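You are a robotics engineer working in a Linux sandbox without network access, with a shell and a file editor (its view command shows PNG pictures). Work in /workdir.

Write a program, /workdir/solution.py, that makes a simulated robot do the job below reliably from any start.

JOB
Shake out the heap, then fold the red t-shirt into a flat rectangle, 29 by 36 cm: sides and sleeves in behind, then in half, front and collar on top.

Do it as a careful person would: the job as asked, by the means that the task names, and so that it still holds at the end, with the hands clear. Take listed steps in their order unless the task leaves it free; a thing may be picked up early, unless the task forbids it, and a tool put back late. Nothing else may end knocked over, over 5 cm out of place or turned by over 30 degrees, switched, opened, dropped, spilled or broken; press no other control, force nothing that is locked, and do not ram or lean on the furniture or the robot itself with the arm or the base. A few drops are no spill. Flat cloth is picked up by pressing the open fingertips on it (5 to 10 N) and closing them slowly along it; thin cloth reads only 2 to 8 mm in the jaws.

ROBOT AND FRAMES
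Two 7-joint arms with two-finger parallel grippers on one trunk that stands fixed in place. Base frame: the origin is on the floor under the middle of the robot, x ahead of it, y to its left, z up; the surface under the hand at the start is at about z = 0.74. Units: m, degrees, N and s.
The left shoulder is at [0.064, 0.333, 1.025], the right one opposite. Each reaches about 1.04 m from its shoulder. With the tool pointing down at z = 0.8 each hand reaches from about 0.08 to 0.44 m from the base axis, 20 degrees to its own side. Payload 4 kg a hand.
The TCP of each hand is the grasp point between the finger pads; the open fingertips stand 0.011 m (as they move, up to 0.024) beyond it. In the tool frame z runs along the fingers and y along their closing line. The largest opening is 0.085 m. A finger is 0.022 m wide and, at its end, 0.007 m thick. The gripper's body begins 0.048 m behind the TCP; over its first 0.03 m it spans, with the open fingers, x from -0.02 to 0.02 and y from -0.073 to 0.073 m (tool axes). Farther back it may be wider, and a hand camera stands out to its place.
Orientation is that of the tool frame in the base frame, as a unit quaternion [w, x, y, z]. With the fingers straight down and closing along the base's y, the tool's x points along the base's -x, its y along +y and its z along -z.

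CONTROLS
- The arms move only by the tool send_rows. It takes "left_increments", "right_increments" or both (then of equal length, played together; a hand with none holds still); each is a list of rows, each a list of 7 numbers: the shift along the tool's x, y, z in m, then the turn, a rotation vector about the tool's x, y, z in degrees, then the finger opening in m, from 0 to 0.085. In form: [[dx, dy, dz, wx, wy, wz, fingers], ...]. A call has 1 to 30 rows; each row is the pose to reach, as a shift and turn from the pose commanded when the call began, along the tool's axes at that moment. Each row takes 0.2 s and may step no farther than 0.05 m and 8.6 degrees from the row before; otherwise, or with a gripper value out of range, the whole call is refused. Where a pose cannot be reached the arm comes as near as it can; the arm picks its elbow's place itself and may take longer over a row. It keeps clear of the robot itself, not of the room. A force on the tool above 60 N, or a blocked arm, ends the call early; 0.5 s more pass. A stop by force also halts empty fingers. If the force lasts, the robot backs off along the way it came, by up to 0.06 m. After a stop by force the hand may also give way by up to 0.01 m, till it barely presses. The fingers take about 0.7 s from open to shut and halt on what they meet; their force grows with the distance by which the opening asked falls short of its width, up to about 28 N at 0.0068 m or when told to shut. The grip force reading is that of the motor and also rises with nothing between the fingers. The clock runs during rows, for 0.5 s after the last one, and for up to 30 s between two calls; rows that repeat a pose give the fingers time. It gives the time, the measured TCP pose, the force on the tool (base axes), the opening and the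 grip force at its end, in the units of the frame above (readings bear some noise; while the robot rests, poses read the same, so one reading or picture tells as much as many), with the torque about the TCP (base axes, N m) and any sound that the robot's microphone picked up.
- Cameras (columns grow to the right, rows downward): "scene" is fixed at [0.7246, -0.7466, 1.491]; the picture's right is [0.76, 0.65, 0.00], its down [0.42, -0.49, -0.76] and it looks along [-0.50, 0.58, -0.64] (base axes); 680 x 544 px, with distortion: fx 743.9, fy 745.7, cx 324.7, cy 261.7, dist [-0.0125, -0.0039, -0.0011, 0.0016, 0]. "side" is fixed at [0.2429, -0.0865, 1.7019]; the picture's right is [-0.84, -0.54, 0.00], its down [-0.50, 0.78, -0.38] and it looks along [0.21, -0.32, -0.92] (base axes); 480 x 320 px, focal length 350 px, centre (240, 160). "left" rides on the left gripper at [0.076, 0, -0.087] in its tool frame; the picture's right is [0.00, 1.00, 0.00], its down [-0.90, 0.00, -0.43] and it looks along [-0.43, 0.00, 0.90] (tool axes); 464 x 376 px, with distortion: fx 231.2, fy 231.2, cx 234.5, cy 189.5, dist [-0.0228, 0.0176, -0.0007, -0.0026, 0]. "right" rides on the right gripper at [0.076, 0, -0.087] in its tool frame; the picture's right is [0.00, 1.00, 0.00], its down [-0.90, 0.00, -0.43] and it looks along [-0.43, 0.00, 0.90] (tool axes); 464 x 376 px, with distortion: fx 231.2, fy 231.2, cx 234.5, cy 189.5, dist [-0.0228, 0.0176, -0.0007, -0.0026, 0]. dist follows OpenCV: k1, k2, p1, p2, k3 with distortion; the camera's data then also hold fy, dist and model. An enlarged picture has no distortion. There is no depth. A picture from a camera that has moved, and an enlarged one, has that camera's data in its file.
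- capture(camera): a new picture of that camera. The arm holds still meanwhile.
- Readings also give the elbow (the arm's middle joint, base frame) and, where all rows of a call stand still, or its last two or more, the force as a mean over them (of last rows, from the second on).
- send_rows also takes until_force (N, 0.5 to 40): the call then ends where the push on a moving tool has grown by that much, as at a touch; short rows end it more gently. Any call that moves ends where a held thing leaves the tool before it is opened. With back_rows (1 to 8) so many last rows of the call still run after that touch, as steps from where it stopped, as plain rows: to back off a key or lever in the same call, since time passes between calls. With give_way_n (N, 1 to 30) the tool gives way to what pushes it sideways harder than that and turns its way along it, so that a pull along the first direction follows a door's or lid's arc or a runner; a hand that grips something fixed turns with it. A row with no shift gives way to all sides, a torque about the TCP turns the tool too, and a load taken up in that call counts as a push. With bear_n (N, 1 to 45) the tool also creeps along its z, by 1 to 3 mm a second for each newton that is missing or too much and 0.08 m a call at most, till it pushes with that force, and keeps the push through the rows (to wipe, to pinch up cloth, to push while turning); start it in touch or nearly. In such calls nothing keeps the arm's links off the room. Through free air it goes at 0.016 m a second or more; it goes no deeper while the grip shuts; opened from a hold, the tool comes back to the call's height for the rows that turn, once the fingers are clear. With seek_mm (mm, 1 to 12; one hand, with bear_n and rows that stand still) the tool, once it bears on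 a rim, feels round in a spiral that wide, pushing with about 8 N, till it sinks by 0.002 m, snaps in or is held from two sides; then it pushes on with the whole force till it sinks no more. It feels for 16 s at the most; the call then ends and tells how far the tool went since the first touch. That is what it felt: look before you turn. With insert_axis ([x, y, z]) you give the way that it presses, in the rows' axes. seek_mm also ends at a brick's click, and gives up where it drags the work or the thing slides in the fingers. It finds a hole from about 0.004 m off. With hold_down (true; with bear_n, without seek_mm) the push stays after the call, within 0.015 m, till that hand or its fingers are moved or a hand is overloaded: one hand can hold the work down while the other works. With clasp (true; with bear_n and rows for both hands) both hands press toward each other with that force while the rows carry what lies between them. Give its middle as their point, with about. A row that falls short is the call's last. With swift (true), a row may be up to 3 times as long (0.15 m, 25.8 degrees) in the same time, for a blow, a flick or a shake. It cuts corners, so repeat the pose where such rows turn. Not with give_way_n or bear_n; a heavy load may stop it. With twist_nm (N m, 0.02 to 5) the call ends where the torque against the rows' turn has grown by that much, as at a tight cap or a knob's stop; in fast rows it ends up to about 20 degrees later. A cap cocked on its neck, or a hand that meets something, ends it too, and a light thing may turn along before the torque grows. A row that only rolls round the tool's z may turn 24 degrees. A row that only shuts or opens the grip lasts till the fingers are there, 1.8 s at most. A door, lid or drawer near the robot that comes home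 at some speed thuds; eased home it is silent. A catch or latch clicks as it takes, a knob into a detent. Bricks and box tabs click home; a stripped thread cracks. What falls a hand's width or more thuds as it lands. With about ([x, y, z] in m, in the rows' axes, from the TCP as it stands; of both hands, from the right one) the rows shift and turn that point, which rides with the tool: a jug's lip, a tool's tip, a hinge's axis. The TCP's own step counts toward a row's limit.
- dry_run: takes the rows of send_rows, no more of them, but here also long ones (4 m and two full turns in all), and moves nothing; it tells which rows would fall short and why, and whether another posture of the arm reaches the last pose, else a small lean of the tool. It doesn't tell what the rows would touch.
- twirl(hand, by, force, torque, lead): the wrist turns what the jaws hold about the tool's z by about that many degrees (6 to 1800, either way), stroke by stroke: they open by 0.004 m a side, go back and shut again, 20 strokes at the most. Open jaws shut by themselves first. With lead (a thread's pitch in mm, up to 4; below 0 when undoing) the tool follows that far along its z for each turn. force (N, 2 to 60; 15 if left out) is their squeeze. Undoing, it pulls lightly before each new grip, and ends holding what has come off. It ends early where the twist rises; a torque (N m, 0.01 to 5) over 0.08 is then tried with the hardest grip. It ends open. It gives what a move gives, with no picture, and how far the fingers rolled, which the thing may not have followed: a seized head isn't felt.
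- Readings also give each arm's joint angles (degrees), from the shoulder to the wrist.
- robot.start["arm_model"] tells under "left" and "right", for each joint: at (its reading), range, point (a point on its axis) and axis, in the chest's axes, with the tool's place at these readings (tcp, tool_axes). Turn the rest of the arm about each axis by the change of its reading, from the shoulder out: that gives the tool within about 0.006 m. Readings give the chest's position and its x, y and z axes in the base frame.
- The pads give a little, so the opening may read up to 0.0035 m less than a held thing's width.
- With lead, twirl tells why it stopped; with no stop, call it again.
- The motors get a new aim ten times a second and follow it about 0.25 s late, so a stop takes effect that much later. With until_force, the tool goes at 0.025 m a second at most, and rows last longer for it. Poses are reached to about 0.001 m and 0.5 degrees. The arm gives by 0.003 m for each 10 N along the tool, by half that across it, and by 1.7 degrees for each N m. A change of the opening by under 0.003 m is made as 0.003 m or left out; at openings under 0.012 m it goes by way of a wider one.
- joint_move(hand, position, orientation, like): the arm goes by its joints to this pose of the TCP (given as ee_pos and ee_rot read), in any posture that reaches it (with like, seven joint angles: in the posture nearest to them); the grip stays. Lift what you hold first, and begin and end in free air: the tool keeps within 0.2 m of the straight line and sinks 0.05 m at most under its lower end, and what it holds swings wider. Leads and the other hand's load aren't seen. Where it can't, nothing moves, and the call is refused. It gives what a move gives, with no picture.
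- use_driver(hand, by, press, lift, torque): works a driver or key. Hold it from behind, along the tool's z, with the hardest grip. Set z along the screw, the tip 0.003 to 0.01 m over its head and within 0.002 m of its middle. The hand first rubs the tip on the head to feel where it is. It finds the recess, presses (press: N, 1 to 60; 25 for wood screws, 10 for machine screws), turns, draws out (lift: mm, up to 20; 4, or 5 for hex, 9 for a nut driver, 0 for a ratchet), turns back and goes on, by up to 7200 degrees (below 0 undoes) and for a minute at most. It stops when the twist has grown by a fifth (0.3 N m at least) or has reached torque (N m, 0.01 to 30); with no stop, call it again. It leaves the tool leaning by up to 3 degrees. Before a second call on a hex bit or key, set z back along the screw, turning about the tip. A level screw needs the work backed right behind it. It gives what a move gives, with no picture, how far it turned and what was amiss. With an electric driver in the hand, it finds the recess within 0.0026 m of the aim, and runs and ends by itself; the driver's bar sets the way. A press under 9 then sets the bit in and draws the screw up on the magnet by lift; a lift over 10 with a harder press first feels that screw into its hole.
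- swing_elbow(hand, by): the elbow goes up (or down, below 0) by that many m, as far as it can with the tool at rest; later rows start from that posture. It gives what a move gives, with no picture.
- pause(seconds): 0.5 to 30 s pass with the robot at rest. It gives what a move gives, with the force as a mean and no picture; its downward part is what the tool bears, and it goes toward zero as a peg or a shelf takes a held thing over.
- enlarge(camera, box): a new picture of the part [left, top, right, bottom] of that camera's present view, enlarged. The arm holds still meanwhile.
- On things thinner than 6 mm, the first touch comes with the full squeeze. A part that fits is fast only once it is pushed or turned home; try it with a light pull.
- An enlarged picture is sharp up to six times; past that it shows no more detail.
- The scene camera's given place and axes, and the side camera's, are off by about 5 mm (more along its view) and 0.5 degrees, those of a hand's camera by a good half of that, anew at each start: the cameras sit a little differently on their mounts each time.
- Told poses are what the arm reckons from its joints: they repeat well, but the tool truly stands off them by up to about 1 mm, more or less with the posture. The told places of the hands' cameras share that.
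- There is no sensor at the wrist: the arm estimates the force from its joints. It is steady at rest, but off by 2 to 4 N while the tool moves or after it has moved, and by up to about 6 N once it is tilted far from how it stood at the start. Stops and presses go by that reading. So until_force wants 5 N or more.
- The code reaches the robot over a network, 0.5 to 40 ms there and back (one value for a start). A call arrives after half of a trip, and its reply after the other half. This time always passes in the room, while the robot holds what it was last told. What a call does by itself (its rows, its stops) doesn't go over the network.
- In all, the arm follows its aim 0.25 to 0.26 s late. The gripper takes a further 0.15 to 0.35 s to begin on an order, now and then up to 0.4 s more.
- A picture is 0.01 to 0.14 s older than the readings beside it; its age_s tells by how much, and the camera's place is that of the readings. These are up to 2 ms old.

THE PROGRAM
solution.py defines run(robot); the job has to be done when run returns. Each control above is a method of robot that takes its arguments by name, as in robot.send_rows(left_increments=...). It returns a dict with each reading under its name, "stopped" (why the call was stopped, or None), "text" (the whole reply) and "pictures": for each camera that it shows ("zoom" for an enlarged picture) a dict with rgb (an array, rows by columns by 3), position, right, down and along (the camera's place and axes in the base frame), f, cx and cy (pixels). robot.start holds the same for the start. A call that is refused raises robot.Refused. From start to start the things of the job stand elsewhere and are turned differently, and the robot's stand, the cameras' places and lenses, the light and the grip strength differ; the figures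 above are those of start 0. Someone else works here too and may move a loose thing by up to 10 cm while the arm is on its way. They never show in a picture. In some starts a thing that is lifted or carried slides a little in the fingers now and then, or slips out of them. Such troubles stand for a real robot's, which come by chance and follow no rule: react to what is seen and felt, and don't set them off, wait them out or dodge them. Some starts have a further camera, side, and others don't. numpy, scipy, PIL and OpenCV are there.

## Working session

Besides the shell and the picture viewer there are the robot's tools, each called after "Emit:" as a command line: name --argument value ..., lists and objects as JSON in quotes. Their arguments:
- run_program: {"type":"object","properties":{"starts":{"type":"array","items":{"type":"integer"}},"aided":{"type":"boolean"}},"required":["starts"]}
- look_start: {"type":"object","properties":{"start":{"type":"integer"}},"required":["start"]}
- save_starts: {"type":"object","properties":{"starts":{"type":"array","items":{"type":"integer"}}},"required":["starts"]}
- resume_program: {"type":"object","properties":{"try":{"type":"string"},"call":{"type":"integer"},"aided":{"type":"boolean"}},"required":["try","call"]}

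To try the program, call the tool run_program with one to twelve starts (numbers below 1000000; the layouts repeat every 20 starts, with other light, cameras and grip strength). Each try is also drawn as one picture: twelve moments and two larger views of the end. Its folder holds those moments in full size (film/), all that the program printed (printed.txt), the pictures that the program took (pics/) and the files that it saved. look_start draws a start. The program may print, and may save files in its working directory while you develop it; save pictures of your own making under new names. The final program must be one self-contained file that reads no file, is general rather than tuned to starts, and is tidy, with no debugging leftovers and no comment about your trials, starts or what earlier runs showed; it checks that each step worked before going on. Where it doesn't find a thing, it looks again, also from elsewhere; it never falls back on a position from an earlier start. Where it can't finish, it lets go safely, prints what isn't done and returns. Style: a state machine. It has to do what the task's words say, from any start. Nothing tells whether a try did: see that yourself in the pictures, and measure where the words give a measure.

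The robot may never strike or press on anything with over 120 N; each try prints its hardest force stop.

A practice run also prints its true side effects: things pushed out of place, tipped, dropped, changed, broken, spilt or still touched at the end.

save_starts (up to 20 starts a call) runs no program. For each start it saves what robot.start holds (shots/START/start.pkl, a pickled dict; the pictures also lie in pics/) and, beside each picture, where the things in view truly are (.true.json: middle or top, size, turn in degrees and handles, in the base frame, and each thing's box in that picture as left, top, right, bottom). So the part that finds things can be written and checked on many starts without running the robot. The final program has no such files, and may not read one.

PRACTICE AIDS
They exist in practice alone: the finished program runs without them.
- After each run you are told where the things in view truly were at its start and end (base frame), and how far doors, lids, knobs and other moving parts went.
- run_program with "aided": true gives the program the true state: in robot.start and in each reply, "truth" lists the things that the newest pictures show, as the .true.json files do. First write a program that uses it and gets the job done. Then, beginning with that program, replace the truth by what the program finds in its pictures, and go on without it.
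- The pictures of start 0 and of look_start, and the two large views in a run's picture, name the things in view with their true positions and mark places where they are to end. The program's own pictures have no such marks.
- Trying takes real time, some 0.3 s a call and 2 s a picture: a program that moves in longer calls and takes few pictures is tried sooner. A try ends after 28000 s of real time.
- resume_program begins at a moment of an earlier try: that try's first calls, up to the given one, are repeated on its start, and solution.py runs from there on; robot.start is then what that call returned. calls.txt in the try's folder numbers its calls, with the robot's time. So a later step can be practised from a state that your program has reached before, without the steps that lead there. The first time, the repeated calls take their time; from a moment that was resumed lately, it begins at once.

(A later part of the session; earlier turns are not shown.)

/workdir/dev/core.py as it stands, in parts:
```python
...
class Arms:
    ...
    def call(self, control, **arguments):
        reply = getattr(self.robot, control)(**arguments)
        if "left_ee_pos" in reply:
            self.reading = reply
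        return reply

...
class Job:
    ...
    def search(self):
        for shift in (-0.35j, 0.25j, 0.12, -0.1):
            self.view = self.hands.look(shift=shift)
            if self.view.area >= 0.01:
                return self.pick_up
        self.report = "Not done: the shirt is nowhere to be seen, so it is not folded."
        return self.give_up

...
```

View /workdir/view/a.jpg

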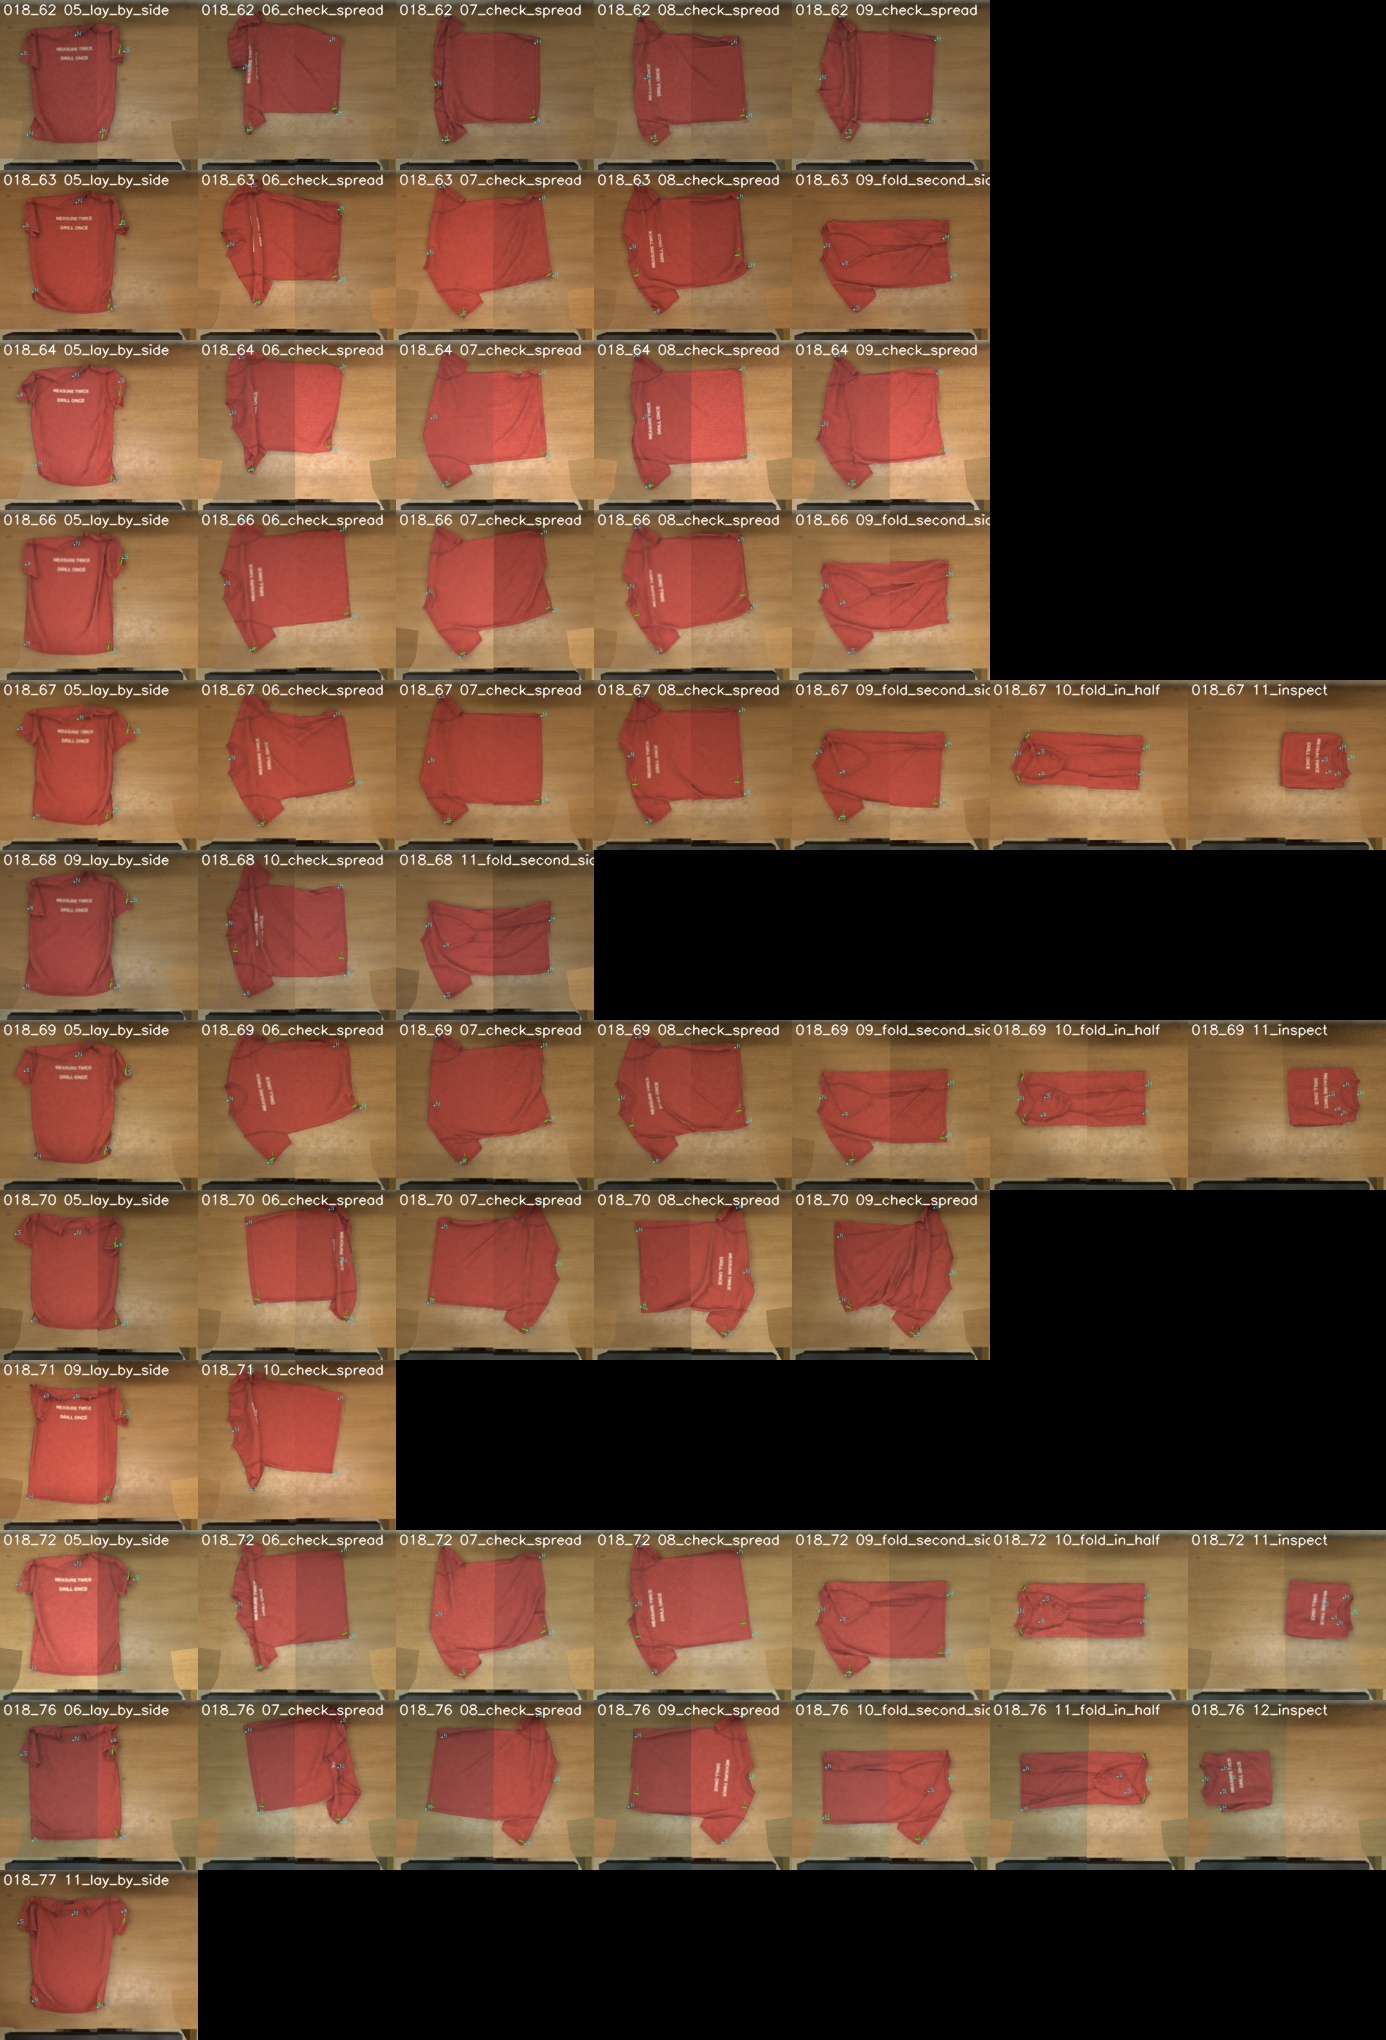

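```bash
cd /workdir; for x in 018_start71:22 018_start77:16 016_start32:22; do f=runs/${x%:*}/log.txt; n=${x#*:}; echo == $x; grep -B6 -A1 "^#$n " $f | grep -E "^#|STOP" | cut -c1-210; done; echo; grep -h -B5 -A2 "^#36 " runs/018_start71/log.txt | cut -c1-230; grep -h -B5 -A2 "^#74 " runs/016_start40/log.txt | cut -c1-230; sed -n '/def move(self/,/def joint_move/p' dev/core.py; sed -n '/    def rows(self/,/def miss/p' dev/core.py | tail -22
```

```text
== 018_start71:22
#18 shake_and_trail/se16 4.5s r48 t57.4 |l [0.332 0.132 1.299] F[-1,0,2] o84.8 q[-4,-15,-31,77,-2,87,-12] |r [ 0.47  -0.597  0.798] F[-1,-1,-1] o3.6 q[-10,46,37,97,-35,49,29]
#20 pinch/se8 3.1s r28 t60.5 |l [0.472 0.083 0.771] F[1,2,2] o44.8 q[15,47,-25,98,27,41,25]
#21 pinch/se4 6.1s r70 t66.6 |l [0.474 0.082 0.768] F[1,2,8] o6.4 q[15,47,-24,99,28,40,24]
#22 shake_and_lay/se5 1.4s r18 t68.0 |l [0.487 0.204 0.908] F[2,0,0] o0.0 q[-6,28,-34,102,22,51,48] |r [ 0.486 -0.476  0.926] F[0,-1,0] o3.6 q[25,42,77,102,-48,72,3]
   STOP stopped in row 4 (left hand): the held thing left the tool; the commanded pose is now the measured one
== 018_start77:16
#12 pinch/se9 3.0s r88 t39.9 |r [ 0.497 -0.254  0.77 ] F[0,0,0] o45.1 q[7,41,-4,106,6,33,82]
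#13 pinch/se4 6.1s r97 t46.0 |r [ 0.497 -0.253  0.765] F[-2,1,7] o4.0 q[7,42,-5,107,6,32,82]
#14 shake_and_lay/se6 2.8s r34 t48.8 |l [0.499 0.324 0.999] F[-1,-1,-1] o1.9 q[52,26,74,101,-30,65,-60] |r [ 0.5   -0.363  0.997] F[-1,1,-2] o4.0 q[-9,15,-5,100,1,57,94]
#15 shake_and_lay/sw0 1.7s r14 t50.5 |l [0.5   0.324 0.998] F[-2,-1,-1] o1.9 q[36,17,46,101,-16,59,-75]
#16 shake_and_lay/se4 1.9s r23 t52.4 |l [0.469 0.324 1.341] F[0,0,0] o0.0 q[37,-25,15,98,31,51,-117] |r [ 0.47  -0.366  1.341] F[0,3,-1] o4.0 q[-10,-22,2,97,-14,46,107]
   STOP stopped in row 4 (left hand): the held thing left the tool; the commanded pose is now the measured one
== 016_start32:22
#18 shake_and_trail/se16 4.5s r77 t54.9 |l [0.332 0.131 1.3  ] F[1,-1,-1] o85.3 q[0,-15,-29,77,-1,87,-13] |r [ 0.467 -0.599  0.803] F[1,-2,-1] o3.2 q[-11,45,37,98,-34,49,29]
#20 pinch/se8 3.1s r60 t58.0 |l [0.483 0.097 0.771] F[0,0,1] o45.2 q[15,46,-22,98,25,40,31]
#21 pinch/se4 6.0s r123 t64.0 |l [0.482 0.096 0.767] F[-1,-2,7] o5.5 q[15,46,-22,99,25,39,31]
#22 shake_and_lay/se5 1.5s r31 t65.5 |l [0.491 0.216 0.909] F[0,-1,0] o0.0 q[-5,27,-30,103,20,50,52] |r [ 0.485 -0.48   0.929] F[-1,-2,0] o3.2 q[24,41,76,102,-47,71,2]
   STOP stopped in row 4 (left hand): the held thing left the tool; the commanded pose is now the measured one

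#32 shake_and_lay/se4 2.2s r27 t95.3 |l [0.47  0.328 1.34 ] F[-2,-1,-1] o2.7 q[-19,-23,-9,97,-16,47,104] |r [ 0.47  -0.369  1.338] F[0,0,-1] o2.0 q[145,23,176,98,-35,53,-52]
#33 shake_and_lay/se2 2.6s r24 t97.9 |l [0.47  0.368 1.34 ] F[-1,-5,-1] o2.7 q[-16,-22,0,97,-19,48,111] |r [ 0.47  -0.409  1.338] F[1,3,-1] o2.0 q[132,21,175,97,-45,60,-40]
   STOP stopped in row 2 (left hand): the force on the tool changed by as much as was asked; the commanded pose now li
#34 shake_and_lay/se1 0.8s r7 t98.7 |l [0.47  0.359 1.341] F[-2,-1,-1] o2.7 q[-17,-22,-2,98,-18,47,110] |r [ 0.47  -0.399  1.34 ] F[1,1,0] o2.0 q[129,22,172,97,-45,60,-42]
#35 shake/se6 2.7s r48 t101.4 |l [0.469 0.359 1.339] F[0,-1,-1] o2.7 q[-20,-22,-4,97,-20,48,111] |r [ 0.47  -0.398  1.339] F[1,2,-1] o2.0 q[130,22,172,97,-45,61,-42]
#36 shake_and_lay/se17 1.9s r20 t103.3 |l [0.334 0.358 1.294] F[-2,-2,0] o2.7 q[-18,-40,4,108,-19,59,114] |r [ 0.338 -0.399  1.295] F[1,1,0] o2.0 q[64,36,175,107,-64,118,-4]
   TEXT right hand out of reach, approached as far as the arm can: row 4 (row 4: joint 3, 6 at its end (1 is at the shoulder); short by 0.005 m and 0.0 degrees)
#37 shake_and_lay/se10 0.7s r8 t104.0 |l [0.265 0.359 1.26 ] F[-1,-2,1] o2.7 q[-18,-49,9,112,-16,66,116] |r [ 0.338 -0.399  1.294] F[0,2,0] o2.0 q[64,35,175,107,-64,118,-4]
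#69 shake_and_lay/se4 1.9s r23 t183.6 |l [0.499 0.248 0.996] F[0,0,1] o4.4 q[-3,17,-19,98,9,58,71] |r [ 0.5   -0.288  0.998] F[2,0,0] o4.8 q[132,-36,96,101,43,71,45]
#70 shake_and_lay/sw0 1.9s r17 t185.5 |r [ 0.5   -0.288  0.997] F[2,-1,0] o4.8 q[146,-19,131,101,19,59,69]
#71 shake_and_lay/se5 2.5s r25 t188.0 |l [0.474 0.247 1.44 ] F[-1,0,-3] o4.4 q[-5,-15,-18,72,9,64,76] |r [ 0.471 -0.288  1.44 ] F[1,-2,1] o4.4 q[138,21,160,74,-26,68,106]
#72 shake_and_lay/se1 1.1s r9 t189.1 |l [0.474 0.263 1.439] F[-1,-2,-3] o4.4 q[-4,-15,-14,73,6,63,79] |r [ 0.472 -0.302  1.44 ] F[0,0,0] o4.4 q[138,21,162,75,-27,68,109]
#73 shake/se6 2.9s r33 t192.0 |l [0.473 0.262 1.439] F[-1,-1,-3] o4.0 q[-3,-15,-14,73,8,64,78] |r [ 0.472 -0.304  1.44 ] F[1,0,-2] o4.4 q[130,22,160,75,-33,70,112]
#74 shake_and_lay/se18 1.9s r17 t193.9 |l [0.328 0.263 1.392] F[0,-2,-3] o4.0 q[-1,-33,-12,86,4,72,78] |r [ 0.36  -0.302  1.404] F[0,-1,-1] o4.4 q[125,35,175,84,-43,86,126]
   TEXT right hand out of reach, approached as far as the arm can: row 4 (row 4: joint 3 at its end (1 is at the shoulder); short by 0.035 m and 1.0 degrees)
#75 shake_and_lay/se12 0.8s r6 t194.7 |l [0.292 0.263 1.376] F[1,-2,-3] o4.0 q[0,-38,-12,88,4,75,78] |r [ 0.359 -0.301  1.403] F[-1,-1,-2] o4.4 q[125,35,175,85,-43,86,126]
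    def move(self, *legs, pace=1, **options):
        """Go through the legs, passing over any that fall short; true if the last is reached."""
        if pace > 1:
            options["swift"] = True
        legs = list(legs)
        while legs:
            rows = self.rows(legs, 0.045 * pace, 8 * pace)
            sent = rows[:30]
            reply = self.call("send_rows", **self.increments(sent), **options)
            arrived = self.miss(sent[-1][1]) < 0.025
            number, goals = sent[-1] if arrived else min(sent, key=lambda row: self.miss(row[1]))
            self.opening.update({hand: goal.opening for hand, goal in goals.items()})
            if reply["stopped"] or (arrived and len(rows) == len(sent)):
                return arrived and not reply["stopped"]
            last = dict(rows)
            legs = [last[later] for later in range(number + (not arrived), len(legs))]
        return False

    def joint_move(self, hand, goal):
            turns = {hand: (now[hand].rotation.inv() * goals[hand].rotation).as_rotvec() for hand in now}
            count = int(np.ceil(max(leg.get("rows", 1),
                                    *(np.linalg.norm(shift) / step for shift in shifts.values()),
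                                    *(np.degrees(np.linalg.norm(by)) / turn for by in turns.values()))))
            for part in np.arange(1, count + 1) / count:
                rows.append((number, {hand: Goal(now[hand].position + part * shifts[hand],
                                                 now[hand].rotation * Rotation.from_rotvec(part * turns[hand]),
                                                 goals[hand].opening) for hand in now}))
            now = goals
        return rows

    def increments(self, rows):
        arguments = {}
        for hand in rows[0][1]:
            back, start = self.rotation(hand).inv(), self.position(hand)
            arguments[hand + "_increments"] = [
                np.r_[back.apply(goals[hand].position - start),
                      (back * goals[hand].rotation).as_rotvec(degrees=True), goals[hand].opening].tolist()
                for _, goals in rows]
        return arguments

    def miss(self, goals):
```

```bash
cd /workdir; cat > dev/packs.py <<'E'
import sys,glob,cv2,numpy as np,re
T=[]
def crop(f,size):
    im=cv2.imread(f); g=im.astype(int); ys,xs=np.nonzero((g[...,2]-2*g[...,1]+g[...,0])>0.14*(g.sum(2)+25)); return cv2.getRectSubPix(im,size,((xs.min()+xs.max())/2,(ys.min()+ys.max())/2))
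for d in sum([sorted(glob.glob(f'/workdir/runs/{p}*')) for p in sys.argv[1:]],[]):
    fs=sorted(glob.glob(d+'/top_*.jpg')); L=open(d+'/log.txt').read()
    for i,f in enumerate(fs):
        if 'inspect' in f:
            t=np.hstack([crop(fs[i-1],(380,200)),crop(f,(220,200))]); n=int(f.split('top_')[1][:2])
            m=re.search(r'(?:top ([\d.]+)\n)?   VIEW %d call.*?rect (\[.*?\]) fill (\S+)'%n,L)
            cv2.putText(t,d.split('/')[-1].replace('start','')+f' {m.group(2)} {m.group(3)} z{m.group(1)}',(2,12),0,0.5,(255,255,255),1,cv2.LINE_AA); T.append(t)
while len(T)%3: T.append(T[0]*0)
cv2.imwrite('/workdir/view/a.jpg',np.vstack([np.hstack(T[i:i+3]) for i in range(0,len(T),3)]),[1,92])
E
python dev/packs.py 014 016 017 018
```

```text
(no output)
```

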